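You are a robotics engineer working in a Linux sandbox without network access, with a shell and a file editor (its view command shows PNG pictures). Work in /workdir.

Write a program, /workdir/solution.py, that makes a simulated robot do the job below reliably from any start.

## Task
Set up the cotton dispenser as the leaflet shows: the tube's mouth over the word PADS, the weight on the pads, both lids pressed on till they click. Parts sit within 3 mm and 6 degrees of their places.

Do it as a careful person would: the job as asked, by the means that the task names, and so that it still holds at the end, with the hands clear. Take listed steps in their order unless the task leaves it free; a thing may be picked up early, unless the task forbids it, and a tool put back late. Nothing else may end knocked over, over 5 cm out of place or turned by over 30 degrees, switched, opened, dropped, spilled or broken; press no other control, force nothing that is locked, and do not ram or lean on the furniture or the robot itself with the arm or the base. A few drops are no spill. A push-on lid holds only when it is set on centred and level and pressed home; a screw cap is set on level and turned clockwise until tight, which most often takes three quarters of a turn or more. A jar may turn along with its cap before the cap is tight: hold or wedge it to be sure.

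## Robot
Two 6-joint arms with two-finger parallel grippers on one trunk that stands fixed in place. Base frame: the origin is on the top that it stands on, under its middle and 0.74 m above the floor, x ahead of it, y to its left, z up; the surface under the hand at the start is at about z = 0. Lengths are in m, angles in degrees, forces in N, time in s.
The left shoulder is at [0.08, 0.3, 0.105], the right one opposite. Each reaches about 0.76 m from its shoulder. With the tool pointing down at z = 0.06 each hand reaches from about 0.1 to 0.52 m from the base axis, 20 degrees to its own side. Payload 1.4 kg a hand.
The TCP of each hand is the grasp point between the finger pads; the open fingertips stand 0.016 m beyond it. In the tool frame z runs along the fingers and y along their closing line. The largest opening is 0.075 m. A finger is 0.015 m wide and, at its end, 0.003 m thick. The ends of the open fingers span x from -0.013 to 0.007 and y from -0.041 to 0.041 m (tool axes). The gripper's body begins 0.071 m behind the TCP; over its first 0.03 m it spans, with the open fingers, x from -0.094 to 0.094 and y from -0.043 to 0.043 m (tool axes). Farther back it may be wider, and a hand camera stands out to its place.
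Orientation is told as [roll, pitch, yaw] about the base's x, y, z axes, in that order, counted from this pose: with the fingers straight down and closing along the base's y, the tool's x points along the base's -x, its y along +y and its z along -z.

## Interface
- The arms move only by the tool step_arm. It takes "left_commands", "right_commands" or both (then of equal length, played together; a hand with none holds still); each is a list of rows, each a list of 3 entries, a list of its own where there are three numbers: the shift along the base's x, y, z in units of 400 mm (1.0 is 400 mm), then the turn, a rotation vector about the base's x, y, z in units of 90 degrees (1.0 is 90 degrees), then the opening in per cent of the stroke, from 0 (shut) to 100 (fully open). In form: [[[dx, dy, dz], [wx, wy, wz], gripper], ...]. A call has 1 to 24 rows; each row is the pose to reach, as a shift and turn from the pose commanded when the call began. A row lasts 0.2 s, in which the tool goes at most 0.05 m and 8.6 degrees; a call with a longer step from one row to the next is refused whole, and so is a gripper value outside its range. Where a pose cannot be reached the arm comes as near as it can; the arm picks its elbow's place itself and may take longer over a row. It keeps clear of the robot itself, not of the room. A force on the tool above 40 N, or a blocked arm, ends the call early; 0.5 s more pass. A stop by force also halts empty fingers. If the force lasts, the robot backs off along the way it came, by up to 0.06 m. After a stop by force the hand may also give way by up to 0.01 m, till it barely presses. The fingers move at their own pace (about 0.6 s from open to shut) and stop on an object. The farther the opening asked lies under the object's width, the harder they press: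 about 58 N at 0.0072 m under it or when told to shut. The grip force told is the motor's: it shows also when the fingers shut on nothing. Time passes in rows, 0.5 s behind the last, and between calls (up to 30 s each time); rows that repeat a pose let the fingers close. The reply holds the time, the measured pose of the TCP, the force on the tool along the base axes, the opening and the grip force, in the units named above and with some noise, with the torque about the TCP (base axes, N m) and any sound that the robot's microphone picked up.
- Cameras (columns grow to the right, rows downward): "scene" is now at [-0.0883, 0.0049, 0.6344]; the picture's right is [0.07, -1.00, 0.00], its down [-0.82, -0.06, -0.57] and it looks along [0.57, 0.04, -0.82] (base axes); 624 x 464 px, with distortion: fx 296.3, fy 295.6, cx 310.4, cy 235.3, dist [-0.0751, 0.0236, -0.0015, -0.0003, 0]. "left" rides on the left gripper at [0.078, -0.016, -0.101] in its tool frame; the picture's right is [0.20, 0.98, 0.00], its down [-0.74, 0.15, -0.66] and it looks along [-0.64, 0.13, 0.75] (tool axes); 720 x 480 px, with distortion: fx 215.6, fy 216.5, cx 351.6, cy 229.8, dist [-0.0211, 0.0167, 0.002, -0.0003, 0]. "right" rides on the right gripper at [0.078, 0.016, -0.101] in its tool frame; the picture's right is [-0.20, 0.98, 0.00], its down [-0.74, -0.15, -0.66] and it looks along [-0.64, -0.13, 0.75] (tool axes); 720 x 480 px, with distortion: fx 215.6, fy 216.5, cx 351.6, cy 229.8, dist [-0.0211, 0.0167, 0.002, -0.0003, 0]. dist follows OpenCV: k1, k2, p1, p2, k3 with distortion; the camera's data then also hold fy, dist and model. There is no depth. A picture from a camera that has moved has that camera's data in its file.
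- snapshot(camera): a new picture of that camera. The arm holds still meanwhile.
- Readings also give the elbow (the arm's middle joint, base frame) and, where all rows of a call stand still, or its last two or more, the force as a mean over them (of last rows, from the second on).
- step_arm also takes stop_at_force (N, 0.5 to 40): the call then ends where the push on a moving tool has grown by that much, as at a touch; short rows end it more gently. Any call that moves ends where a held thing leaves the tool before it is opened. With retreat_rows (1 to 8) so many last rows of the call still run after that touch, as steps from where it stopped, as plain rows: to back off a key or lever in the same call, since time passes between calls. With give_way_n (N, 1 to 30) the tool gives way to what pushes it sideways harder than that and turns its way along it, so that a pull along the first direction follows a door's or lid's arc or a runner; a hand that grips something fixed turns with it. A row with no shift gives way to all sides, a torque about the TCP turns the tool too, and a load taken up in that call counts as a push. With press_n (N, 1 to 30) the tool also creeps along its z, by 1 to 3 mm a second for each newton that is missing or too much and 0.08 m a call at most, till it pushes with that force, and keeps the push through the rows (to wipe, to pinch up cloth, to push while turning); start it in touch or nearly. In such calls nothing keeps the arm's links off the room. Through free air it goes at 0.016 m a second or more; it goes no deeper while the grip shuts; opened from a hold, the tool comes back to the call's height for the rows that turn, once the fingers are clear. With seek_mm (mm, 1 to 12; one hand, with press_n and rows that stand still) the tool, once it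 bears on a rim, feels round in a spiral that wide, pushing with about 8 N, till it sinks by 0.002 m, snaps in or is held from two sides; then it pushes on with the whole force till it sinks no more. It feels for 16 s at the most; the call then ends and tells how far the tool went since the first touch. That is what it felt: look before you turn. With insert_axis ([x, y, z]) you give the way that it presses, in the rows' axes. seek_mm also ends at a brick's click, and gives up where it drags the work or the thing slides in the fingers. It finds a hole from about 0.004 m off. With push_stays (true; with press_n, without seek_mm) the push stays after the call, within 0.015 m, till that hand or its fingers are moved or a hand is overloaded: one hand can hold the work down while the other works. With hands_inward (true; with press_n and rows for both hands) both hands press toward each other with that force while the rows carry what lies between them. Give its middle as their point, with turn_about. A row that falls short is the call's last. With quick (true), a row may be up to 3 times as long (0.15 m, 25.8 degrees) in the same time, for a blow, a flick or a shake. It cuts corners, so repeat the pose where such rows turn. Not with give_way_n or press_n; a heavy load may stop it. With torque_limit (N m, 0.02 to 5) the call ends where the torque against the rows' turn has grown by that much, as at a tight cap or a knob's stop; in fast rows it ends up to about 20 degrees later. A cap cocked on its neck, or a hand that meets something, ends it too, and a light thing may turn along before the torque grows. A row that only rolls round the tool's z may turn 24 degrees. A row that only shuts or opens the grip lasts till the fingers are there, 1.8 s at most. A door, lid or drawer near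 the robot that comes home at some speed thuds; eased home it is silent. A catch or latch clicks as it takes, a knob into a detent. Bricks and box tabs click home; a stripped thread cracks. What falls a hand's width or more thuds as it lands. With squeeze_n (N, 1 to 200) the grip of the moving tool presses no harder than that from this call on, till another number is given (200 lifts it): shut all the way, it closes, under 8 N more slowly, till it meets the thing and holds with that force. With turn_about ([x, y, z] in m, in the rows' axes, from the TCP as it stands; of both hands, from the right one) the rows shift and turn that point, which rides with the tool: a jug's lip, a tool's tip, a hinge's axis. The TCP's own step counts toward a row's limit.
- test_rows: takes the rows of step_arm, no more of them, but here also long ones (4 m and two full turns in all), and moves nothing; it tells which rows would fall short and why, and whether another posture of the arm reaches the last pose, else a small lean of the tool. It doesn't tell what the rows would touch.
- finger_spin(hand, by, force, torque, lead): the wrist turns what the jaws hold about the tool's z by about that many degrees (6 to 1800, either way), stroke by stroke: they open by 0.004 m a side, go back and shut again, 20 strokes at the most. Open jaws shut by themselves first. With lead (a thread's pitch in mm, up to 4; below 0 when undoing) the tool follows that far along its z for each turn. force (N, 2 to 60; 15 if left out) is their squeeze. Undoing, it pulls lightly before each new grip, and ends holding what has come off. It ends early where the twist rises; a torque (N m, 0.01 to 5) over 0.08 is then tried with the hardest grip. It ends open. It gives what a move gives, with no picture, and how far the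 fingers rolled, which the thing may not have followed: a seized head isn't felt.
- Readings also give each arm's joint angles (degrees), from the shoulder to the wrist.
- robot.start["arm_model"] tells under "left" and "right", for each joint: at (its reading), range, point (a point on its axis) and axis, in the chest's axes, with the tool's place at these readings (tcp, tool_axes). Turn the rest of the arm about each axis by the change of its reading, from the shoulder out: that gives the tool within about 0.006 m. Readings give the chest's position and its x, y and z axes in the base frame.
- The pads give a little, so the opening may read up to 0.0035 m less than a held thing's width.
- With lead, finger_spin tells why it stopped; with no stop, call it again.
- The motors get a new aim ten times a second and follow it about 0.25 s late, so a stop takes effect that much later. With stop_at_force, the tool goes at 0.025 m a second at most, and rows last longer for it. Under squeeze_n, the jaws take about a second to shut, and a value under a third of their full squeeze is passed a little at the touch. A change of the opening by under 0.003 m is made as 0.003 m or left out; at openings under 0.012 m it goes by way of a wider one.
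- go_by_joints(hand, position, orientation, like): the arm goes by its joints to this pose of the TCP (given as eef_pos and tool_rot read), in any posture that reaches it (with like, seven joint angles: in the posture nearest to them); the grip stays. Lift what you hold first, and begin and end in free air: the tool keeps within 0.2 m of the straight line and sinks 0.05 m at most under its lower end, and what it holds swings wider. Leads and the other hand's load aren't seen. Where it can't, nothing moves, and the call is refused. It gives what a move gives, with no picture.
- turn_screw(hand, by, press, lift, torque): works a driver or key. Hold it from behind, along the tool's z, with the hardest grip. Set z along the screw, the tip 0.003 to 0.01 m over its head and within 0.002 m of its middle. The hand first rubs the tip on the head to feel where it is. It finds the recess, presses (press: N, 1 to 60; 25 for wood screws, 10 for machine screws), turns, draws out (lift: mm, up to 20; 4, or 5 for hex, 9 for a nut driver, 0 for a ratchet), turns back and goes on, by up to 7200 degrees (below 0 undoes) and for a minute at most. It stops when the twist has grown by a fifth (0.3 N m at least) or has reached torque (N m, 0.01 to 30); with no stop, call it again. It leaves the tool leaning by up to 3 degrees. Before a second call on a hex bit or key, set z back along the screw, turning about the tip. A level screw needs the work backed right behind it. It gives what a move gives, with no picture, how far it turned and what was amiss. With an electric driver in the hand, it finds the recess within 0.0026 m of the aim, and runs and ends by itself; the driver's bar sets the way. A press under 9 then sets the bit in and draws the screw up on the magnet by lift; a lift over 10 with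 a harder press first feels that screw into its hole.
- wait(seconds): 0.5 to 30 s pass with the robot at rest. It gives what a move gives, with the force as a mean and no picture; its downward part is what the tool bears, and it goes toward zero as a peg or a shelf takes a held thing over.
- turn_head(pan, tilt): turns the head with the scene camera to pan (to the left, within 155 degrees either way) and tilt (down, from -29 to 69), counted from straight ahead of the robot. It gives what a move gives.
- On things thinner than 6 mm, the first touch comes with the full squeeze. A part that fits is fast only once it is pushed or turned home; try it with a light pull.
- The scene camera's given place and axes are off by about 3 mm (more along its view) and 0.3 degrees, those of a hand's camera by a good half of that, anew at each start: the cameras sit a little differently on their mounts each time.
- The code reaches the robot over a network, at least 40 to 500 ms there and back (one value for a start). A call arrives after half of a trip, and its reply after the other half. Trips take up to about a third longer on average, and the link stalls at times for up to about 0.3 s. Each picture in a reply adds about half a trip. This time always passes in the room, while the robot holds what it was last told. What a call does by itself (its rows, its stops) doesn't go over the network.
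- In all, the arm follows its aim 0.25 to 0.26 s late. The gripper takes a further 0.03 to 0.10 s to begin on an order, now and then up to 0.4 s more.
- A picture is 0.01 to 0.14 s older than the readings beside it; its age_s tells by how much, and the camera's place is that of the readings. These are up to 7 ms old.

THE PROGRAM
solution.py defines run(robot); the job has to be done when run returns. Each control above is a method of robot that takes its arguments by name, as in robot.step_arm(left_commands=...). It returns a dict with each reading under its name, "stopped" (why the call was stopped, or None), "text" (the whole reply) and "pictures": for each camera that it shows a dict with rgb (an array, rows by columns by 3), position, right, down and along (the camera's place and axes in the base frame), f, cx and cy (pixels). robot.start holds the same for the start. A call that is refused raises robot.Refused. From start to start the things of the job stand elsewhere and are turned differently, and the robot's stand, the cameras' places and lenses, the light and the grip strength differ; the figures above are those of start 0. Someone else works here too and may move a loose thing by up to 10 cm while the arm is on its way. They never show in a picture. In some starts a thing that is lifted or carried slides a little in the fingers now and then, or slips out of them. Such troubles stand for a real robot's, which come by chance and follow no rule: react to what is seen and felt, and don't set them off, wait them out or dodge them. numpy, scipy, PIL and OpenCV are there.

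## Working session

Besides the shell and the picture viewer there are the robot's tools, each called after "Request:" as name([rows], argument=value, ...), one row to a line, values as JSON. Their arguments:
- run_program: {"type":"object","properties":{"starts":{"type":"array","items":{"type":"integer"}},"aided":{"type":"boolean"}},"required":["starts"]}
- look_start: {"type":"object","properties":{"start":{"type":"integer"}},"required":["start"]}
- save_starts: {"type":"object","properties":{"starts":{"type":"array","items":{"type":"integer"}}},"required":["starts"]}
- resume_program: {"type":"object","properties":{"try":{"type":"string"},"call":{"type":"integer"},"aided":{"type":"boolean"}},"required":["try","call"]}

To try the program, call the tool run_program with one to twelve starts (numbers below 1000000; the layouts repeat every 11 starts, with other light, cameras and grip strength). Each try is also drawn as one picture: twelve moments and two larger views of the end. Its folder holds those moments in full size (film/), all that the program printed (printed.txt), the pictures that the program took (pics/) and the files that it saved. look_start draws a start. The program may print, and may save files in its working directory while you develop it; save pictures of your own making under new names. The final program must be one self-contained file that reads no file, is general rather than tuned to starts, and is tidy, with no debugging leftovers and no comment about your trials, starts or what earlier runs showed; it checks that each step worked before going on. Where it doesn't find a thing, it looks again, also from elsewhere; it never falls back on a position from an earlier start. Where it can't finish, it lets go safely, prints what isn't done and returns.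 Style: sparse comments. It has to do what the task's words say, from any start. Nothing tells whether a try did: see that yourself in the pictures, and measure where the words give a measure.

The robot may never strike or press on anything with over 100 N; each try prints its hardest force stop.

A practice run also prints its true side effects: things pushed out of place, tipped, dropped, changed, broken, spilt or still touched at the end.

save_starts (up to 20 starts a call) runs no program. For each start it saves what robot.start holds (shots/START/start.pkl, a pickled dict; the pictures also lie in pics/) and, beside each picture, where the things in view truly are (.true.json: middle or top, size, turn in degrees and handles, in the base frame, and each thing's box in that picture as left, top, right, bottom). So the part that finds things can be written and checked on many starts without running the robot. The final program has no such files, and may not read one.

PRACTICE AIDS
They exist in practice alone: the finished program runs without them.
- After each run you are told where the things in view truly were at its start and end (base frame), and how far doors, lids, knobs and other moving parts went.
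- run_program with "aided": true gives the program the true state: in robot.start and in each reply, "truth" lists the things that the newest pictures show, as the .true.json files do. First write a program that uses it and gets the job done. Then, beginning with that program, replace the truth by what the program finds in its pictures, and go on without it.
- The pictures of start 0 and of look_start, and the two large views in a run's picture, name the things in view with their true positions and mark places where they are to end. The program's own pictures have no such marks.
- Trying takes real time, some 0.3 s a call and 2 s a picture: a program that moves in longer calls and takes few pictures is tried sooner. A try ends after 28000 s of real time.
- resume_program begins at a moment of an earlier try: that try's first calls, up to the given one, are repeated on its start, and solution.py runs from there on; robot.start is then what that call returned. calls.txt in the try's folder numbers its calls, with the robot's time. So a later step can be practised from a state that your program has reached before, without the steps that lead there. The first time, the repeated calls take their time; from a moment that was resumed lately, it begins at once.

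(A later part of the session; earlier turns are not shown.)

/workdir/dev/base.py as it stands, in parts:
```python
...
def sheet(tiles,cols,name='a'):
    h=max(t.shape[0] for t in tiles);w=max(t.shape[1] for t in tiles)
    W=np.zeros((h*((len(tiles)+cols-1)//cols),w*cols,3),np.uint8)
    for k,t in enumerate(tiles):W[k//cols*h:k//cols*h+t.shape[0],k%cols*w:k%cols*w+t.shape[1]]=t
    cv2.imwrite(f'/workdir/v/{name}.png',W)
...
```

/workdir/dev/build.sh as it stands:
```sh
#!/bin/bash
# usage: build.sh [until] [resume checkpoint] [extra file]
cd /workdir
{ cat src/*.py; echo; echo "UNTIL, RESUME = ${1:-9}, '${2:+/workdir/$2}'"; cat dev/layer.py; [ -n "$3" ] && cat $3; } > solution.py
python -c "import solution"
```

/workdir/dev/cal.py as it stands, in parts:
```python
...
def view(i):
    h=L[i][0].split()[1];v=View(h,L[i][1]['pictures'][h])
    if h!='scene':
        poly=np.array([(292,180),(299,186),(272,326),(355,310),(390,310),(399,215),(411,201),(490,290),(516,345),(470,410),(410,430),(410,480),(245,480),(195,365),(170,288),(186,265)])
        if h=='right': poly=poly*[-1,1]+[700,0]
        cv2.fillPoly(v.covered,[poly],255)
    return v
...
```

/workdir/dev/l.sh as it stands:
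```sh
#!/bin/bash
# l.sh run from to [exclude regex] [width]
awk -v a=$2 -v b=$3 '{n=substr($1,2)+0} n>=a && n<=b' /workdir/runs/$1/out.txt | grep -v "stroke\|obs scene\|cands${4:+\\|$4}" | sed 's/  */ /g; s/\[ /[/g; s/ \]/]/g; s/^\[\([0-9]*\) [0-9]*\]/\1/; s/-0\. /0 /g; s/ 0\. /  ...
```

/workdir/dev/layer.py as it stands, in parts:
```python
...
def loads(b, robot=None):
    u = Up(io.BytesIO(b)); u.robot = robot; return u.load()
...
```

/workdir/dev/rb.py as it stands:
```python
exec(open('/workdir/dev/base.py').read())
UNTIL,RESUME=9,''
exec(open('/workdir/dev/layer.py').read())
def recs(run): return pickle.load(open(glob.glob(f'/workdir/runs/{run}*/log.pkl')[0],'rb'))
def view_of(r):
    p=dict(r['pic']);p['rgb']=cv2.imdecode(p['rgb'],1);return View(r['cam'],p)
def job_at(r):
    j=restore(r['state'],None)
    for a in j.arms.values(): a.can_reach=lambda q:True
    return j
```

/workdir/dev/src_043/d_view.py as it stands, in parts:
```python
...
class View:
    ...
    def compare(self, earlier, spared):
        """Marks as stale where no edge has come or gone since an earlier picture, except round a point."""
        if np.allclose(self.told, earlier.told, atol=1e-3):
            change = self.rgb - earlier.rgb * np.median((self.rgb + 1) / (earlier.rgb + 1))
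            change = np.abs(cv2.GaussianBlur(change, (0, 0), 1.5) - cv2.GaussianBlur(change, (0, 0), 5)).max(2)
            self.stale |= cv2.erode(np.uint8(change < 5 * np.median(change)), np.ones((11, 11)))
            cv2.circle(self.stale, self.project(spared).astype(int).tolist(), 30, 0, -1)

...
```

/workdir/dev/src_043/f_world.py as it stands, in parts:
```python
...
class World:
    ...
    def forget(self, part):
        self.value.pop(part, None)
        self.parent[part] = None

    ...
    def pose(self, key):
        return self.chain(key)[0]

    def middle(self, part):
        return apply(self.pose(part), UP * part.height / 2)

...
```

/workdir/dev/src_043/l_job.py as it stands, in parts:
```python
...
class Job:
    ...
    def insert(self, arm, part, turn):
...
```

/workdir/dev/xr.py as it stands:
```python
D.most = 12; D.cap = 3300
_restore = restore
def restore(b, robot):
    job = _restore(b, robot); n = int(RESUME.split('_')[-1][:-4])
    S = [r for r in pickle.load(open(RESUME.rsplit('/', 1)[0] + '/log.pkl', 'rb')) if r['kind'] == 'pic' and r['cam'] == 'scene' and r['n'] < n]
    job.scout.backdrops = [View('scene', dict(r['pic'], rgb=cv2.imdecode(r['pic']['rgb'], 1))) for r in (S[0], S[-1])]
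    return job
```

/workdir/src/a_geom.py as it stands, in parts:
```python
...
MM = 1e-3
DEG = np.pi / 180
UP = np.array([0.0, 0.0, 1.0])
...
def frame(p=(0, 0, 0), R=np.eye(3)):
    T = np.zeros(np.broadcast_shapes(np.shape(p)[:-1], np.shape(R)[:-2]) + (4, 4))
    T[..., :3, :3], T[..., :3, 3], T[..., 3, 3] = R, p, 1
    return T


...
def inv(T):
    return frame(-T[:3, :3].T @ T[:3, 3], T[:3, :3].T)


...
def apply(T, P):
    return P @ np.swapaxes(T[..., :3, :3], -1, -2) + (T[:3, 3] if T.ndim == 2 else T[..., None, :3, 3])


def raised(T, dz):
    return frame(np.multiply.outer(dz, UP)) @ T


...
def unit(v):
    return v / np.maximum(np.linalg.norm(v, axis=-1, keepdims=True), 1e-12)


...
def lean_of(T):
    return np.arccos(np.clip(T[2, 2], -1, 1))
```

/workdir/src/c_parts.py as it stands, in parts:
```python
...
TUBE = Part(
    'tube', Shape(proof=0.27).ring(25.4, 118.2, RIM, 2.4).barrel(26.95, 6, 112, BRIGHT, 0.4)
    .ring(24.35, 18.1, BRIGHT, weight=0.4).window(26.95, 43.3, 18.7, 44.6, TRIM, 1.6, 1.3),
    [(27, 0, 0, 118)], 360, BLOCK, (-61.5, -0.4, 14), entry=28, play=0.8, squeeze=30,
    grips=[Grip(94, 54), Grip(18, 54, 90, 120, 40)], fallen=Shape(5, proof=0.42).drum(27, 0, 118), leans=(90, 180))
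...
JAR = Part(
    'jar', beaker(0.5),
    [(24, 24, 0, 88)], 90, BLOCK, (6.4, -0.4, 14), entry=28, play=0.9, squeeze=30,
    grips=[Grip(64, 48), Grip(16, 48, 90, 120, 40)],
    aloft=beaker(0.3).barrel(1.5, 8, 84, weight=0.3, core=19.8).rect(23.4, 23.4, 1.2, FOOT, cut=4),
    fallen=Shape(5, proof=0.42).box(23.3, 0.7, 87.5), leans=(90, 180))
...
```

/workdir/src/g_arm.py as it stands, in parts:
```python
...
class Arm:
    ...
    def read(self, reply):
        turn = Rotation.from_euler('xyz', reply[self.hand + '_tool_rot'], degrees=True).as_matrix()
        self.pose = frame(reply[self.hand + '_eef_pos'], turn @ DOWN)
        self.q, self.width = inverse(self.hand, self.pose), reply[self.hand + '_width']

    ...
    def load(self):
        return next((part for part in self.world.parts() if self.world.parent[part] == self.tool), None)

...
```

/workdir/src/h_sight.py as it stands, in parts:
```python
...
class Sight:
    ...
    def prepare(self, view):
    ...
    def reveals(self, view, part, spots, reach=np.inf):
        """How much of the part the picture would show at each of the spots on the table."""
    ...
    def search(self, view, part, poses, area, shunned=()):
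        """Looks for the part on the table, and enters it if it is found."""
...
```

```bash
cd /workdir && dev/l.sh 044_start98 170 360 "follow\|block\|toner\|lid\|sheaf\|bow" 130 | head -44
```

```text
176 == step tube real 305s
176 == step pad stack real 305s
176 == step weight real 305s
176 == step jar real 305s
178 search scene jar True 23.1s err [-1.1 -4.1 -3.1] -21.1
178 grip (0.075,) width 74.8 None
181 obs right jar True q0.78 s5 n102 q0.78 s4 n102 d [-2.3 0.7 4. 1. 0.2 -0.2] err [-3. -3.5 0.9] -20.4
181 obs right jar True q0.79 s0 n102 d [0.2 0 0.2 0.3 0 -0.1] err [-2.8 -3.4 1.] 22.3
181 == pick jar real 370s
182 grip (0.07200000000000001,) width 71.8 0.1
185 obs right jar True q0.63 s4 n78 q0.63 s3 n78 d [0.2 0.8 0.5 -0.5 -0.3 -0.3] err [-2.8 -3.2 1.1] 22.6
186 !! moved jar [0.22, -0.065, 0.031] [0.214, -0.055, 0.024] tilt 90 yaw -60.0 -135.0
187 obs right jar None q0.29 s1 n62 q0.23 s1 n60 d [0. 0 0. 0 0. 0.] err [3.2 -13.1 8.1] 7.6
187 grip (0.07200000000000001,) width 71.8 0.1
187 trim [0.54 0.03 -7.38 1.32 -0.32 0.28] -> [0.54 0.03 -7.38 1.32 -0.32 0.28]
188 lower rest [-0.73 0.09 0.94 -1.03 0.3 -0.18]
189 !! moved jar [0.214, -0.055, 0.024] [0.22, -0.056, 0.025] tilt 90 yaw -135.0 134.0
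190 grip (0, 30) width 55.6 25.3
190 TROUBLE pick the fingers did not close on the jar
190 TROUBLE step the fingers did not close on the jar
190 == recover None real 394s
193 grip (0.0675,) width 67.5 0.0
196 == step jar real 404s
198 grip (0.075,) width 75.0 0.1
201 obs right jar False q0.21 s14 n102 q0.28 s7 n102 d [0. 0 0. 0 0. 0.] err [-3.8 -6.7 7.9] 11.7
201 obs right jar True q0.48 s2 n80 d [0.1 -3.3 -0.3 -1.3 -1.7 -0.1] err [-3.5 -3.3 0.] -3.2
201 obs right jar True q0.55 s0 n105 d [0.1 0.2 0 -0.3 -0.3 0.] err [-3.4 -3.1 0.1] 1.5
201 search right jar True 3.8s err [-3.4 -3.1 0.1] 1.5
202 grip (0.075,) width 75.0 0.1
207 obs left jar True q0.58 s23 n87 q0.61 s20 n87 d [-0.5 1.7 1. 1.1 1.3 1.] err [-3.5 -2.1 0.9] 1.0
207 == pick jar real 448s
208 grip (0.07200000000000001,) width 72.0 0.0
213 obs right jar True q0.48 s7 n79 q0.61 s27 n80 d [1.5 1.3 -0.6 0.4 0 -0.2] err [-3.3 -2. 0.8] 0.4
215 obs right jar True q0.54 s4 n61 q0.55 s3 n62 d [-0.2 0 0.9 -0.1 0.2 -0.] err [-3.4 -1.8 1.1] 0.3
215 grip (0.07200000000000001,) width 72.0 0.1
215 trim [0.41 0.08 -6.08 0.88 -0.4 -0.22] -> [0.41 0.08 -6.08 0.88 -0.4 -0.22]
216 lower rest [-0.85 -0.64 -0.63 -1.05 0.39 0.29]
218 grip (0, 30) width 47.9 25.6
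219 == set_down jar real 479s
223 obs right jar True q0.67 s5 n81 q0.69 s1 n80 d [1.4 -1.1 1.1 -0.4 -1.4 -0.4] err [-3.8 -5. -0.3] -0.1
225 lower rest [-0.53 0.31 0.63 -0.79 0.21 0.32]
226 grip (0.07189999999999999,) width 71.8 0.1
229 grip (0.075,) width 74.8 0.0
232 obs right jar True q0.62 s2 n100 q0.63 s1 n100 d [1.2 2. 0.3 0 0. -0.] err [-2.5 -2.6 0.1] 0.2
```

```bash
cd /workdir && python - <<'E'
import sys
sys.path.insert(0,'dev'); from ed import sub
sub('l_', """            return raised(world.pose(part) @ plan.grasp, lift)
""", """            T = world.pose(part) @ plan.grasp
            return frame(lift * unit(UP - T[2, 1] * T[:3, 1])) @ T
""")
E
dev/build.sh 5 runs/036_start98/ck_176.pkl dev/xr.py; ls runs/036_start106/ck_1*; dev/l.sh 036_start106 98 200 "follow\|block\|toner\|lid\|sheaf\|bow\|grip\|recover\|jar\|weight\|pad st" 130 | head -30
```

```text
runs/036_start106/ck_100.pkl
runs/036_start106/ck_106.pkl
runs/036_start106/ck_111.pkl
runs/036_start106/ck_116.pkl
runs/036_start106/ck_168.pkl
runs/036_start106/ck_173.pkl
98 !! width 0.053 0.0621 0.1
98 !! DROPPED tube from [379. 406. 78.]
99 !! width 0.0621 0.0003 0.0
100 TROUBLE insert practice drop
100 TROUBLE step practice drop
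106 == step tube real 543s
108 search scene tube True 64.0s err [1.6 6.4 -0.1] -179.3
111 obs left tube True q0.68 s3 n81 q0.69 s0 n81 d [-1. -1.9 0.5 -0.1 0.5 -0.3] err [0.7 4.5 0.1] -179.7
111 obs left tube True q0.70 s0 n81 d [0. -0.3 -0.1 0 0.1 -0.1] err [0.7 4.4 0.1] 72.2
111 TROUBLE step no arm can bring the tube to its place
116 == step tube real 663s
118 search scene tube False 41.8s 
121 obs left tube None d [0. 0 0. 0 0. 0.] err [314.5 -304.7 0.] 85.0
121 obs left tube None d [0. 0 0. 0 0. 0.] err [229.7 -320.2 0.] 85.0
121 search left tube False 30.6s 
125 obs left tube True q0.62 s0 n57 d [0.1 2.1 -0.1 -1.2 0.2 -0.6] err [-30.9 -353.5 19.5] 72.4
125 obs left tube True q0.61 s0 n55 d [-0.1 0.3 0.5 0.3 -0.1 0.1] err [-31. -353.3 19.8] -5.5
125 search left tube True 88.7s err [-31. -353.3 19.8] -5.5
130 obs right tube False q0.11 s1 n94 q0.34 s5 n94 d [0. 0 0. 0 0. 0.] err [-31. -353.2 19.8] -5.5
130 search right tube False 22.3s err [-31. -353.2 19.8] -5.5
135 obs left tube False q0.19 s10 n89 q0.34 s17 n92 d [0. 0 0. 0 0. 0.] err [-31. -353.3 19.9] -5.5
135 search left tube False 17.6s err [-31. -353.3 19.9] -5.5
138 obs left tube True q0.49 s4 n45 d [-6.6 11. 5.4 -0.3 0 -2.1] err [-15.8 -732.4 23.6] -48.9
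138 obs left tube True q0.54 s0 n67 d [0.3 -1. -0.3 -0.1 -0.4 1.7] err [-14.3 -732.3 23.6] 24.6
138 search left tube True 219.8s err [-14.3 -732.3 23.6] 24.6
143 obs right tube False q0.07 s0 n78 q0.12 s5 n79 d [0. 0 0. 0 0. 0.] err [-14.3 -732.3 23.6] 24.6
143 search right tube False 8.1s err [-14.3 -732.3 23.6] 24.6
146 obs right tube False q0.10 s3 n95 q0.09 s1 n96 d [0. 0 0. 0 0. 0.] err [-14.8 -732.6 23.6] 24.5
146 search right tube False 9.1s err [-14.8 -732.6 23.6] 24.5
151 obs left tube True q0.56 s3 n86 d [-3.3 5.6 1.9 -0.1 0 -6.1] err [-48.7 -783.6 1.3] 174.9
```

Request:
resume_program(try="036_start98", call=176, aided=true)

```text
start 98: the program ran to its end; ended at 1284 s after 226 calls; force stops 0; side effects: none; picture: runs/045_start98/film.png
truly, at the start (base frame, m): dispenser block middle [0.282, 0.125, 0.014], turned -93.0 degrees; pad tube middle [0.407, 0.309, 0.059], turned -85.0 degrees; cotton pad stack middle [0.415, 0.411, 0.033], turned -81.0 degrees; steel weight middle [0.205, 0.303, 0.012], turned -117.0 degrees; square bud jar middle [0.344, -0.14, 0.044], turned -95.0 degrees; cotton bud sheaf middle [0.145, -0.234, 0.037], turned -104.0 degrees; toner bottle middle [0.359, -0.217, 0.053], turned -65.0 degrees; round bamboo lid middle [0.217, 0.417, 0.014], turned -52.0 degrees; square bamboo lid middle [0.199, -0.135, 0.014], turned -54.0 degrees; wipe drawer middle [0.395, -0.322, 0.015], turned -89.0 degrees; wipe drawer middle [0.24, -0.32, 0.015], turned -92.0 degrees; wipe drawer middle [0.235, -0.41, 0.015], turned -88.0 degrees; green unit frame middle [0.338, -0.505, 0.059], turned -90.0 degrees; dispenser leaflet middle [0.525, 0.03, 0.133], turned -97.0 degrees; drawer unit leaflet middle [0.549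, -0.595, 0.133], turned -90.0 degrees
truly, at the end (base frame, m): dispenser block middle [0.282, 0.125, 0.014], turned -93.0 degrees; pad tube middle [0.285, 0.187, 0.073], turned -93.0 degrees; cotton pad stack middle [0.285, 0.187, 0.065], turned -131.0 degrees; steel weight middle [0.284, 0.188, 0.109], turned 180.0 degrees; square bud jar middle [0.281, 0.119, 0.058], turned 87.0 degrees; cotton bud sheaf middle [0.145, -0.234, 0.037], turned -104.0 degrees; toner bottle middle [0.359, -0.217, 0.053], turned -65.0 degrees; round bamboo lid middle [0.285, 0.187, 0.139], turned -138.0 degrees; square bamboo lid middle [0.199, -0.136, 0.014], turned -55.0 degrees; dispenser leaflet middle [0.525, 0.03, 0.133], turned -97.0 degrees
Setback: the jar is nowhere to be seen.
Setback: the jar is nowhere to be seen.
```

```bash
cd /workdir; dev/l.sh 045_start98 181 360 "follow\|block\|toner\|lid\|sheaf\|bow\|grip (0\.\|trim\|False [0-9]" 120 | head -64
```

```text
181 obs right jar False q0.21 s12 n79 q0.26 s5 n92 d [0. 0 0. 0 0. 0.] err [-16.2 3.2 8.3] 6.3
181 obs right jar True q0.49 s4 n99 d [-1.9 -3.9 -0.2 3. -0.7 -5.4] err [-16.9 -20.3 13.] -3.7
181 obs right jar False q0.10 s0 n96 d [0. 0 0. 0 0. 0.] err [-16.9 -20.3 13.] 0.6
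181 search right jar True 3.5s err [-16.9 -20.3 13.] 0.6
187 obs left jar False q0.09 s0 n100 q0.09 s0 n100 d [0. 0 0. 0 0. 0.] err [-16.9 -20.3 13.] 0.6
190 obs left jar True q0.51 s2 n55 d [-0.8 -0.6 1.9 1.5 -1.4 0.4] err [-151.5 -180.4 -6.4] -28.1
190 search left jar True 13.5s err [-151.5 -180.4 -6.4] -28.1
193 obs left jar None q0.35 s4 n66 q0.38 s1 n66 d [0. 0 0. 0 0. 0.] err [-151.5 -180.4 -6.4] -28.1
196 obs left jar None q0.34 s3 n60 q0.39 s1 n60 d [0. 0 0. 0 0. 0.] err [-151.5 -180.3 -6.4] -28.2
204 obs right jar True q0.44 s9 n93 d [0.7 -0.9 3.6 2.7 0.8 0.5] err [275.8 -160.3 -4.8] -32.9
204 search right jar True 38.1s err [275.8 -160.3 -4.8] -32.9
207 obs right jar False q0.23 s10 n83 q0.25 s2 n83 d [0. 0 0. 0 0. 0.] err [275.8 -160.3 -4.8] -32.9
207 obs right jar True q0.52 s4 n105 d [-1.5 1.7 1.7 -2.4 0.5 6.] err [214.9 -169.9 13.6] 38.8
207 search right jar True 3.3s err [214.9 -169.9 13.6] 38.8
210 obs right jar False q0.17 s1 n103 q0.17 s1 n103 d [0. 0 0. 0 0. 0.] err [214.5 -168.9 13.7] 40.6
219 obs left jar None d [0. 0 0. 0 0. 0.] err [397. 0.1 13.] -30.0
225 obs left jar None d [0. 0 0. 0 0. 0.] err [386.4 231.9 -7.] -42.0
225 obs left jar None d [0. 0 0. 0 0. 0.] err [384.6 228.2 -7.] -30.0
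225 obs left jar None d [0. 0 0. 0 0. 0.] err [374. 233.7 -7.] -42.0
225 obs left jar None d [0. 0 0. 0 0. 0.] err [398.4 250. -7.] 42.0
225 obs left jar None d [0. 0 0. 0 0. 0.] err [329.2 246.6 -7.] -42.0
244 search scene jar True 8.8s err [-5.2 0.8 -6.9] -1.7
247 obs right jar None q0.32 s2 n94 q0.32 s0 n94 d [0. 0 0. 0 0. 0.] err [-5.2 0.9 -6.9] -1.7
252 obs left jar False q0.19 s7 n87 q0.26 s2 n87 d [0. 0 0. 0 0. 0.] err [-5.2 0.8 -6.9] -1.7
256 TROUBLE step the jar is nowhere to be seen
256 == recover None real 447s
261 == step jar real 457s
266 obs right jar None q0.32 s7 n79 d [0. 0 0. 0 0. 0.] err [-2.8 6. -7.] 0.0
266 obs right jar None q0.32 s11 n78 d [0. 0 0. 0 0. 0.] err [-21.3 -4.9 -7.] 0.0
266 obs right jar None q0.32 s5 n63 d [0. 0 0. 0 0. 0.] err [-18.8 -9.9 13.] -30.0
276 obs right jar True q0.52 s6 n66 d [-0.3 2. 3.6 2.9 -1.5 -0.8] err [-148. 275.5 -6.2] -29.2
276 obs right jar True q0.52 s2 n65 d [-0.1 1.6 -1.3 2.1 -0.4 -0.3] err [-147.8 277. -6.] -33.1
276 search right jar True 16.8s err [-147.8 277. -6.] -33.1
279 obs right jar False q0.19 s1 n83 q0.28 s7 n81 d [0. 0 0. 0 0. 0.] err [-147.8 277.1 -6.] -33.1
282 obs right jar None q0.37 s16 n79 q0.37 s3 n79 d [0. 0 0. 0 0. 0.] err [-147.8 277.1 -6.] -33.1
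290 obs left jar None d [0. 0 0. 0 0. 0.] err [396.8 0 13.] -30.0
290 obs left jar None d [0. 0 0. 0 0. 0.] err [383.7 1.9 -7.] -36.0
304 obs left jar None d [0. 0 0. 0 0. 0.] err [299.3 11.4 -7.] -36.0
304 obs left jar None d [0. 0 0. 0 0. 0.] err [305. -13.7 -7.] -42.0
304 obs left jar None d [0. 0 0. 0 0. 0.] err [308. -4.2 -7.] -42.0
307 obs left jar True q0.46 s16 n87 d [-6.4 3.3 2.5 3.7 4.2 -3.7] err [2.7 -12.4 -6.2] 1.6
307 obs left jar True q0.50 s1 n87 d [-0.2 -0.1 -0.4 0.6 1.4 -1.2] err [2.1 -11.7 -5.8] -11.2
307 search left jar True 15.3s err [2.1 -11.7 -5.8] -11.2
312 obs right jar False q0.19 s11 n85 q0.31 s6 n77 d [0. 0 0. 0 0. 0.] err [1.9 -11.7 -5.9] -11.2
312 obs right jar None q0.40 s5 n81 d [0. 0 0. 0 0. 0.] err [-24.6 -24.1 13.] -30.0
312 obs right jar True q0.49 s7 n97 d [2.6 -0.7 0.3 3.9 0 -6.] err [-21.9 -24.7 13.3] 24.0
312 search right jar True 3.7s err [-21.9 -24.7 13.3] 24.0
317 obs left jar False q0.11 s1 n84 q0.26 s15 n81 d [0. 0 0. 0 0. 0.] err [-21.9 -24.7 13.3] 23.4
330 TROUBLE step the jar is nowhere to be seen
330 == recover None real 864s
332 == step jar real 871s
338 obs right jar True q0.61 s1 n97 d [-1.7 1.1 -0.5 4. 2.6 0.5] err [-0.7 -1.9 0.2] -19.7
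338 obs right jar True q0.61 s0 n97 d [0.2 0.1 0 0 0 -0.] err [-0.6 -1.8 0.2] 20.8
338 search right jar True 51.1s err [-0.6 -1.8 0.2] 20.8
341 obs right jar True q0.67 s1 n101 q0.67 s0 n101 d [0.1 -0.3 0.2 0 -0.1 -0.] err [-0.1 -2.5 0.5] 20.9
341 == pick jar real 1015s
345 obs right jar True q0.45 s3 n79 q0.48 s9 n79 d [0.9 0.5 0.4 -0.3 -0.3 0.2] err [-0.1 -2.5 0.6] 21.2
347 obs right jar True q0.51 s6 n62 q0.55 s7 n56 d [-0.9 -0.3 0.9 -0.3 -0.3 -0.1] err [-0.1 -2.5 0.8] 21.5
349 lower rest [-0.39 -0.14 0.03 -1.45 0.52 -0.06]
351 grip (0, 30) width 47.5 26.6
352 == set_down jar real 1044s
356 obs right jar True q0.60 s6 n83 q0.64 s1 n82 d [1.8 -1.2 -0.6 -0.6 -1.4 0.7] err [0.3 -5.1 0.9] -0.4
358 lower rest [-2.18 -0.21 0.89 -0.32 0.39 0.09]
```

```bash
cd /workdir && python - <<'E'
import sys
sys.path.insert(0,'dev'); from ed import sub
sub('h_', "abs(T - K)[2, 2] / 10", "abs(T - K)[2, :3].max() / 10")
sub('k_', "bool(view.stale.any() or self.planner.whim))", "bool(around is not None or view.stale.any() or self.planner.whim))")
E
cat > /tmp/t4.py <<'E'
exec(open('/workdir/dev/rb.py').read())
import multiprocessing as mp
cv2.setNumThreads(1)
R=[r for r in recs('045_start98') if r['kind']=='pic' and r['n']<340];B=[r for r in recs('036_start98') if r['kind']=='pic' and r['cam']=='scene' and r['n']<168]
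c=np.array([.22,-.065,.031])
def one(k):
    r=R[k];j=job_at(r);j.world.forget(JAR);j.planner.whim=0;j.scout.shunned[JAR]=[];v=j.sight.prepare(view_of(r))
    if j.sight.reveals(v,JAR,c[None],.4 if r['cam']!='scene' else 9)[0]<.9: return
    if r['cam']=='scene':
        for b in (B[0],B[-1]): v.compare(view_of(b),apply(inv(v.told),j.scout.lost[JAR]*[1,1,0]))
    C=[];orig=j.sight.candidates
    def cand(*a,**k):
        c=orig(*a,**k);C.extend(c);return c
    j.sight.candidates=cand;t=time.time()
    ok=j.scout.search(v,JAR,None if r['cam']=='scene' else c+[.01,-.02,0])
    return '%d %s %s %s %.0fs | '%(r['n'],r['cam'],ok and ((j.world.middle(JAR)-c)/MM).round(),ok and j.world.pose(JAR)[2,:3],time.time()-t)+' '.join('%.2f:l%.0f,r%.0f,d%.0f'%(s,lean_of(T)/DEG,np.degrees(np.arcsin(T[2,0])),np.linalg.norm(apply(T,UP*.044)-c)/MM) for s,T in sorted(C,key=lambda c:-c[0])[:4])
with mp.Pool(2) as P:
    for o in P.imap(one,range(len(R))):
        if o: print(o,flush=True)
E
OMP_NUM_THREADS=1 OPENBLAS_NUM_THREADS=1 timeout 570 python /tmp/t4.py
```

```text
177 scene [-16.   3.   8.] [0.   0.97 0.24] 18s | 0.26:l70,r0,d17 0.26:l90,r-25,d6 0.17:l90,r0,d9 0.16:l70,r0,d26
178 scene [-16.   3.   8.] [-0.    0.97  0.24] 18s | 0.27:l70,r0,d17 0.26:l90,r-25,d6 0.23:l90,r-25,d8 0.19:l90,r0,d9
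181 right [-2. -3.  0.] [-0.36 -0.93 -0.  ] 8s | 0.29:l90,r-25,d6 0.29:l90,r-25,d5 0.03:l180,r0,d26 -0.04:l180,r0,d30
187 left [ -1. -14.  -7.] [-0.44  0.9  -0.06] 9s | 0.17:l90,r-25,d7 0.05:l90,r-25,d9 0.04:l90,r25,d15 -0.00:l90,r-25,d6
190 left [-2. -7. -5.] [-0.35 -0.94 -0.01] 9s | 0.14:l90,r-25,d7 0.11:l90,r-25,d9 0.05:l90,r25,d21 0.02:l90,r25,d7
233 right [-1. -3. -0.] [-0.37 -0.93 -0.  ] 9s | 0.17:l90,r-25,d5 0.16:l90,r-25,d4 0.01:l180,r0,d16 -0.05:l180,r0,d27
244 scene [-5.  1. -7.] [-0.02  1.   -0.  ] 7s | 0.03:l90,r0,d10 0.02:l90,r0,d10 -0.08:l0,r0,d211 -0.12:l0,r0,d155
247 right [-4. -3.  1.] [-0.36 -0.93  0.  ] 9s | 0.32:l90,r-25,d7 0.31:l90,r-25,d5 0.04:l70,r0,d59 0.02:l180,r0,d63
252 left [-3. -2.  2.] [-0.38 -0.93 -0.01] 9s | 0.20:l90,r-25,d6 0.13:l90,r-25,d6 0.03:l90,r25,d12 0.03:l90,r25,d14
262 scene [-6.  4. -7.] [-0.01  1.   -0.  ] 7s | 0.03:l90,r0,d11 0.03:l0,r0,d248 0.03:l90,r0,d9 -0.09:l180,r0,d234
263 scene [-3.  4. -7.] [-0.01  1.   -0.  ] 7s | 0.03:l90,r0,d8 -0.04:l90,r0,d7 -0.08:l180,r0,d233 -0.08:l180,r0,d236
266 right [-0. -2.  0.] [-0.36 -0.93  0.  ] 8s | 0.26:l90,r-25,d3 0.24:l90,r-25,d3 0.06:l90,r-25,d33 0.03:l90,r0,d10
304 left [  2. -12.  -6.] [-0.48  0.87 -0.08] 10s | 0.16:l90,r-25,d6 0.15:l90,r-25,d6 0.15:l90,r-25,d9 -0.12:l0,r0,d108
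307 left [  38. -102.    3.] [ 0.49 -0.87  0.09] 9s | 0.12:l90,r25,d104 0.07:l90,r-25,d1 0.05:l90,r0,d15 0.04:l90,r25,d99
312 right [-1. -2.  0.] [-0.37 -0.93  0.  ] 9s | 0.31:l90,r-25,d4 0.30:l90,r-25,d3 0.02:l180,r0,d37 -0.00:l180,r0,d40
317 left [-1. -4.  0.] [-0.36  0.93 -0.05] 10s | 0.16:l90,r-25,d4 -0.00:l90,r-25,d4 -0.04:l90,r25,d15 -0.11:l0,r0,d92
326 scene [-3.  2. -7.] [-0.02  1.    0.  ] 8s | 0.02:l90,r0,d8 0.02:l90,r0,d8 -0.01:l0,r0,d249 -0.10:l180,r0,d235
328 scene [-1.  5. -7.] [ 0.01  1.   -0.  ] 9s | 0.03:l90,r0,d9 0.03:l90,r0,d7 -0.10:l0,r0,d213 -0.11:l180,r0,d235
330 scene [-3.  4. -7.] [ 0.  1. -0.] 8s | 0.05:l90,r0,d8 0.04:l90,r0,d7 -0.07:l180,r0,d236 -0.08:l0,r0,d211
333 scene [-3.  3. -7.] [-0.  1. -0.] 8s | 0.02:l90,r0,d8 0.02:l90,r0,d9 -0.08:l180,r0,d236 -0.08:l180,r0,d233
334 scene [-2.  4. -7.] [-0.01  1.   -0.  ] 8s | 0.04:l90,r0,d8 0.03:l90,r0,d9 -0.08:l180,r0,d236 -0.08:l180,r0,d233
338 right [-1. -2.  0.] [-0.35 -0.94  0.  ] 7s | 0.21:l90,r-25,d4 0.03:l90,r0,d8 0.02:l70,r0,d8 -0.04:l180,r0,d31
```

```bash
cd /workdir && cat > /tmp/t2.py <<'E'
exec(open('/workdir/dev/fd.py').read())
print([k for k in pickle.load(open('/workdir/shots/0/start.pkl','rb'))])
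R={r['n']:r for r in recs('036_start106') if r['kind']=='pic'}
tiles=[]
for n in (108,111):
    r=R[n];j=job_at(r);v=j.sight.prepare(view_of(r));t=loads(r['truth'])[TUBE];print(t,j.planner.wall)
    im=np.clip(v.rgb[...,::-1]*120/v.level,0,255).astype(np.uint8);tiles.append(im if n==108 else im[::-1,::-1])
sheet(tiles,2)
E
python /tmp/t2.py; grep -h "moved tube\|DROPPED tube" runs/0[234]*/out.txt | cut -c1-120 | head -40; cat src/e_kin.py | sed -n 55,116p
```

```text
['stopped', 'text', 'time_s', 'left_eef_pos', 'left_tool_rot', 'left_force', 'left_wrist_torque', 'left_width', 'left_grip_force', 'left_joint angles', 'left_elbow', 'right_eef_pos', 'right_tool_rot', 'right_force', 'right_wrist_torque', 'right_width', 'right_grip_force', 'right_joint angles', 'right_elbow', 'chest position', 'chest axes', 'head pan, tilt', 'pictures', 'arm_model']
{'name': 'pad tube', 'centre': [0.304, 0.616, 0.027], 'size': [0.054, 0.054, 0.118], 'yaw': -85.0, 'tilt': 90, 'foot_top_z': [-0.009, 0.062], 'n': 108} 0.6510000000000002
{'name': 'pad tube', 'centre': [0.304, 0.616, 0.027], 'size': [0.054, 0.054, 0.118], 'yaw': -85.0, 'tilt': 90, 'foot_top_z': [-0.009, 0.062], 'n': 111} 0.6510000000000002
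[39 100] !! DROPPED tube from [373. 262.  64.]
[38 90] !! DROPPED tube from [384. 231.  65.]
[51 110] !! DROPPED tube from [397. 421.  75.]
[44 113] !! DROPPED tube from [303. 217.  64.]
[39 96] !! DROPPED tube from [401. 196.  65.]
[39 93] !! DROPPED tube from [292. 238.  64.]
[37 92] !! DROPPED tube from [360. 323.  65.]
[41 104] !! DROPPED tube from [344. 181.  51.]
[84 236] !! moved tube [0.281, -0.005, 0.027] [0.281, 0.022, 0.027] tilt 90 yaw 90.0 90.0
[37 96] !! DROPPED tube from [385. 248.  64.]
[98 249] !! DROPPED tube from [379. 406.  78.]
# ---------------------------------------------------------------- the robot's own shape

STROKE = 75 * MM
TIP = np.array([0, 0, 16 * MM])
FINGER_OUTLINE = np.array([[5.4, 24.4, -50.5], [5.4, 8, -11.3], [5, 3.5, 16], [5, 0.7, 16], [-5.5, 0.7, 16.3],
                           [-18.5, 0.7, 2.5], [-51, 2.8, -33.7]])
FINGER_ROOT = np.array([[6, 25, -70], [6, 0, -70], [-75, 0, -60], [-75, 25, -60]])
BRACKET = np.array(list(product((-32, 32), (-38, 38), (-24, 60)))) * MM  # of the upper arm, round the shoulder
UPPER_ARM = slice(-5, None)  # among the balls


def fingers(points, width):
    """A finger's points (mm, y from its inner face) on both jaws."""
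    return [(points + [0, width / MM / 2, 0]) * [1, side, 1] for side in (-1, 1)]


def finger_shape(width):
    shape = Shape(3)
    for side, P in zip((-1, 1), fingers(FINGER_OUTLINE, width)):
        for k in range(len(P) - 1):
            shape.line(P[k], P[k + 1], (0, side * np.sign(k - 2), -(k == 2)), BRIGHT)
    return shape


def gripper_hulls(width):
    """Convex pieces of the gripper as its own camera sees it."""
    pieces = fingers(FINGER_OUTLINE[1:6], width) + fingers(np.r_[FINGER_OUTLINE[[0, 1, 5]], FINGER_ROOT], width)
    return [P * MM for P in pieces + [np.array(list(product((6, -94), (-45, 45), (-60, -130))))]]


def balls(hand, q, width):
    """Centres (for a stack of postures) and radii of balls that fill the arm and the gripper."""
    finger = np.array([[3, 2, 14], [-3, 2, 14], [3, 4, 2], [-15, 3, 2], [3, 6, -11], [-27, 5, -11], [3, 12, -25],
                       [-18, 12, -25], [-40, 10, -25], [3, 20, -42], [-26, 20, -42], [-55, 18, -42]])
    groups = [(np.vstack(fingers(finger, width)), 2),
              (np.vstack(fingers(np.array([[x, 14, -58] for x in (-6, -31, -56, -81)]), width)), 13),
              ([(x, y, -75) for x in (-9, -44, -79) for y in (-29, 0, 29)], 17),
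              ([(-44, 0, z) for z in (-110, -145, -180)], 36),
              ([(84, -17 * SIDES[hand], -109), (30, -8 * SIDES[hand], -120)], 29)]
    T, joints, axes = skeleton(hand, q)
    _, shoulder, elbow, wrist, hinge, _ = joints.swapaxes(0, 1)
    knuckle = elbow + spin(2, q[:, 0]) @ spin(1, q[:, 1] + q[:, 2]) @ (UP * LINKS[2])
    links = [hinge + 0.065 * axes[:, 4], *np.linspace(wrist, knuckle, 6), *np.linspace(elbow, shoulder, 5, False)]
    centres = np.concatenate([apply(T, np.vstack([P for P, _ in groups]) * MM), np.stack(links, 1)], 1)
    return centres, np.array([r for P, r in groups for _ in P] + [45] * len(links)) * MM


def elbow_room(hand, q, width):
    """Distance left, for a stack of postures, till the robot holds the hand off its own body."""
    y, side = width / MM / 2, SIDES[hand]
    spots = np.array([(x, s * (y + out), z, r) for s in (-1, 1)
                      for x, out, z, r in ((-7, 10, -66, 13), (-60, 10, -66, 13), (0, 2, 14, 2))]
                     + [(86, -21 * side, -127, 9), (61, -11 * side, -130, 6)]) * MM
    T, joints, _ = skeleton(hand, q)
    P = apply(T, spots[:, :3])
    foot, out, upper = P - ROOTS[hand] * [1, 1, 0], P - joints[:, [1]], unit(joints[:, [2]] - joints[:, [1]])
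    offsets = [np.maximum(np.abs(foot) - [0, 0, 0.12], 0), np.maximum(np.abs(foot) - [0.007, 0.085, 0.043], 0),
               out - upper * (out * upper).sum(-1, keepdims=True).clip(0), P * [1, 1, 0]]
    gaps = np.linalg.norm(offsets, axis=-1) - np.reshape([0.065, 0.042, 0.053, 0.06], (4, 1, 1))
    return (gaps - spots[:, 3]).min((0, 2))
```

View /workdir/v/a.png

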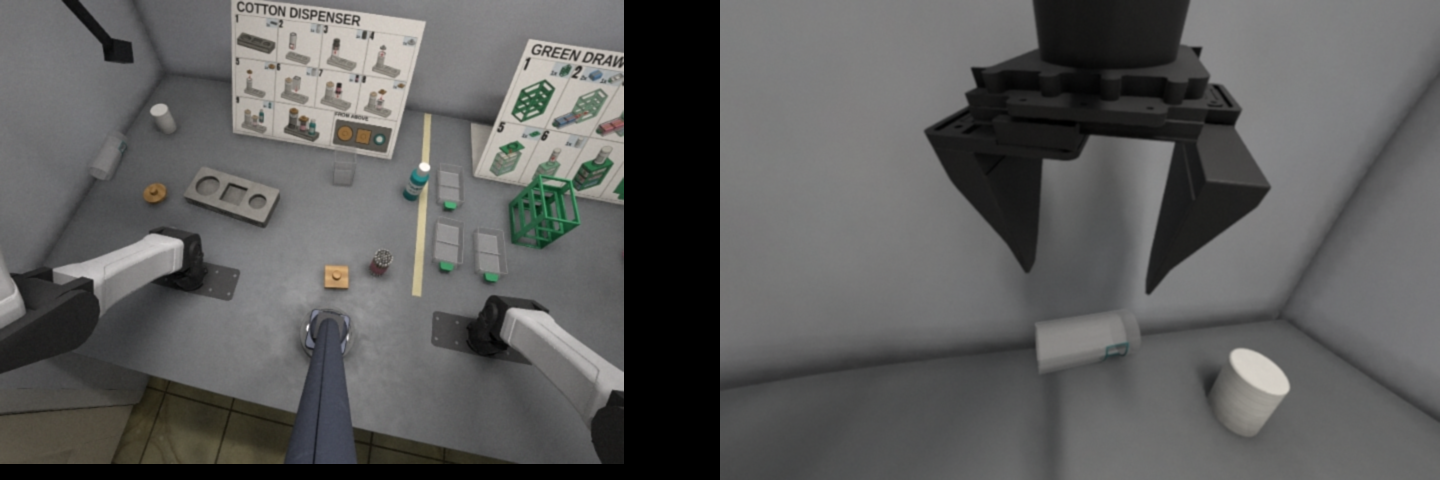

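```bash
cd /workdir && ls && ls dev | head -80 && wc -l src/*.py && cat dev/clean.sh && diff -r src dev/src_043 | head -200
```

```text
dev
pics
runs
shots
solution.py
src
start0
tab.py
v
a1.py
a2.py
a3.py
a4.py
a5.py
a6.py
a7.py
audit.py
b1.py
b2.py
b3.py
b4.py
b5.py
ba.pkl
base.py
baseline_031.py
baseline_037.py
baseline_043.py
build.sh
c1.py
cal.py
clean.sh
crops.py
e1.py
e2.py
e3.py
e4.py
e5.py
e6.py
e7.py
ed.py
f1.py
f2.py
f3.py
f4.py
f5.py
f6.py
f7.py
f8.py
fd.py
fd_021.pkl
g1.py
g2.py
g3.py
g4.py
geo.py
h1.py
h2.py
h3.py
h4.py
h5.py
h6.py
j1.py
j1_jar.pkl
j2.py
j3.py
k1.pkl
k1.py
k2.py
l.sh
layer.py
lib0.py
lib1.py
mont.py
o.py
o2.py
o3.py
o4.py
o5.py
o6.py
ov.sh
p1.py
p2.py
p3.py
p4.py
par.py
ps.py
q1.py
q2.py
q3.py
  114 src/a_geom.py
  119 src/b_shape.py
  139 src/c_parts.py
  232 src/d_view.py
  116 src/e_kin.py
  121 src/f_world.py
  136 src/g_arm.py
  223 src/h_sight.py
  244 src/i_plan.py
   72 src/j_hands.py
  161 src/k_scout.py
  252 src/l_job.py
 1929 total
#!/bin/bash
cd /workdir
cat src/*.py | sed -e :a -e '/^\n*$/{$d;N;ba' -e '}' > solution.py
python -c "import solution" && wc solution.py && awk 'length>125' solution.py; md5sum solution.py
diff -r src/a_geom.py dev/src_043/a_geom.py
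10c10
< from itertools import combinations, groupby, product
---
> from itertools import combinations, product
diff -r src/c_parts.py dev/src_043/c_parts.py
48c48
<     def leaning(self, lean, roll=0.0):
---
>     def leaning(self, lean):
50c50
<         T = frame(R=spin(0, lean) @ spin(2, roll)) @ frame(-UP * self.height / 2)
---
>         T = frame(R=spin(0, lean)) @ frame(-UP * self.height / 2)
diff -r src/g_arm.py dev/src_043/g_arm.py
90c90
<         if np.abs(goal - self.q).max() > (3.5 if goal[2] > -45 * DEG else 6) * DEG:  # a stretched arm follows loosely
---
>         if np.abs(goal - self.q).max() > 3.5 * DEG:
diff -r src/h_sight.py dev/src_043/h_sight.py
19,21c19,21
<     low, poses = part.height < 0.04, []
<     props = [(15 if low else 70, 0)] + {TONER: [(110, 0)], JAR: [(90, -25), (90, 25)]}.get(part, [])
<     for lean, roll in [(round(lean / DEG), 0) for lean in part.leans] + props * propped:
---
>     low = part.height < 0.04
>     poses = [raised(T, BLOCK.height) for T in stances(part)[::2]] * propped
>     for lean in np.r_[part.leans / DEG, ((15,) if low else (70, 110) if part is TONER else (70,)) * propped].round():
23,28c23,24
<         poses += list(upright(0, 0, 0, np.arange(0, period, 24 if low else 12) * DEG) @ part.leaning(lean * DEG, roll * DEG))
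<     return poses + [raised(T, BLOCK.height) for T in stances(part)[::2]] * propped
< 
< 
< def perch_of(T):
<     return T[2, 3] * (lean_of(T) < DEG)
---
>         poses += [upright(0, 0, 0, a * DEG) @ part.leaning(lean * DEG) for a in range(0, period, 24 if low else 12)]
>     return poses
37,38c33
<     rolled = is_lying_jar(part, T) and abs(T[2, 0] * T[2, 1]) > 0.1
<     return PROPPED if rolled or np.abs(lean_of(T) - part.leans).min() > 3 * DEG else LYING
---
>     return LYING if np.abs(lean_of(T) - part.leans).min() < 3 * DEG else PROPPED
153c148
<             alike = sum(np.linalg.norm((T - K)[:3, 3]) + abs(T - K)[2, :3].max() / 10 < 0.02 for K in kept)
---
>             alike = sum(np.linalg.norm((T - K)[:3, 3]) + abs(T - K)[2, 2] / 10 < 0.02 for K in kept)
161c156
<         """Scores and poses of the part's fits to what neither other parts nor long lines explain."""
---
>         """Scores and poses of the part's fits to what neither other parts nor long lines explain, best first."""
164c159
<         perch = perch_of(poses[0])
---
>         perch = max(T[2, 3] * (lean_of(T) < DEG) for T in poses)
182c177
<         return found
---
>         return sorted(found, key=lambda f: -f[0])
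214,215c209
<         found = [f for _, level in groupby(poses, perch_of) for f in self.candidates(view, part, list(level), area)]
<         for score, T in sorted(found, key=lambda f: -f[0]):
---
>         for score, T in self.candidates(view, part, poses, area):
diff -r src/i_plan.py dev/src_043/i_plan.py
97c97
<         level = np.abs(poses[..., 2, 1]) < (0.6 if part is JAR else 0.1 if lean_of(T) > 30 * DEG else 0.4)
---
>         level = np.abs(poses[..., 2, 1]) < (0.1 if lean_of(T) > 30 * DEG else 0.4)
diff -r src/k_scout.py dev/src_043/k_scout.py
60c60
<             poses += fallen_stances(part, bool(around is not None or view.stale.any() or self.planner.whim))
---
>             poses += fallen_stances(part, bool(view.stale.any() or self.planner.whim))
diff -r src/l_job.py dev/src_043/l_job.py
24,25c24
<             T = world.pose(part) @ plan.grasp
<             return frame(lift * unit(UP - T[2, 1] * T[:3, 1])) @ T
---
>             return raised(world.pose(part) @ plan.grasp, lift)
```

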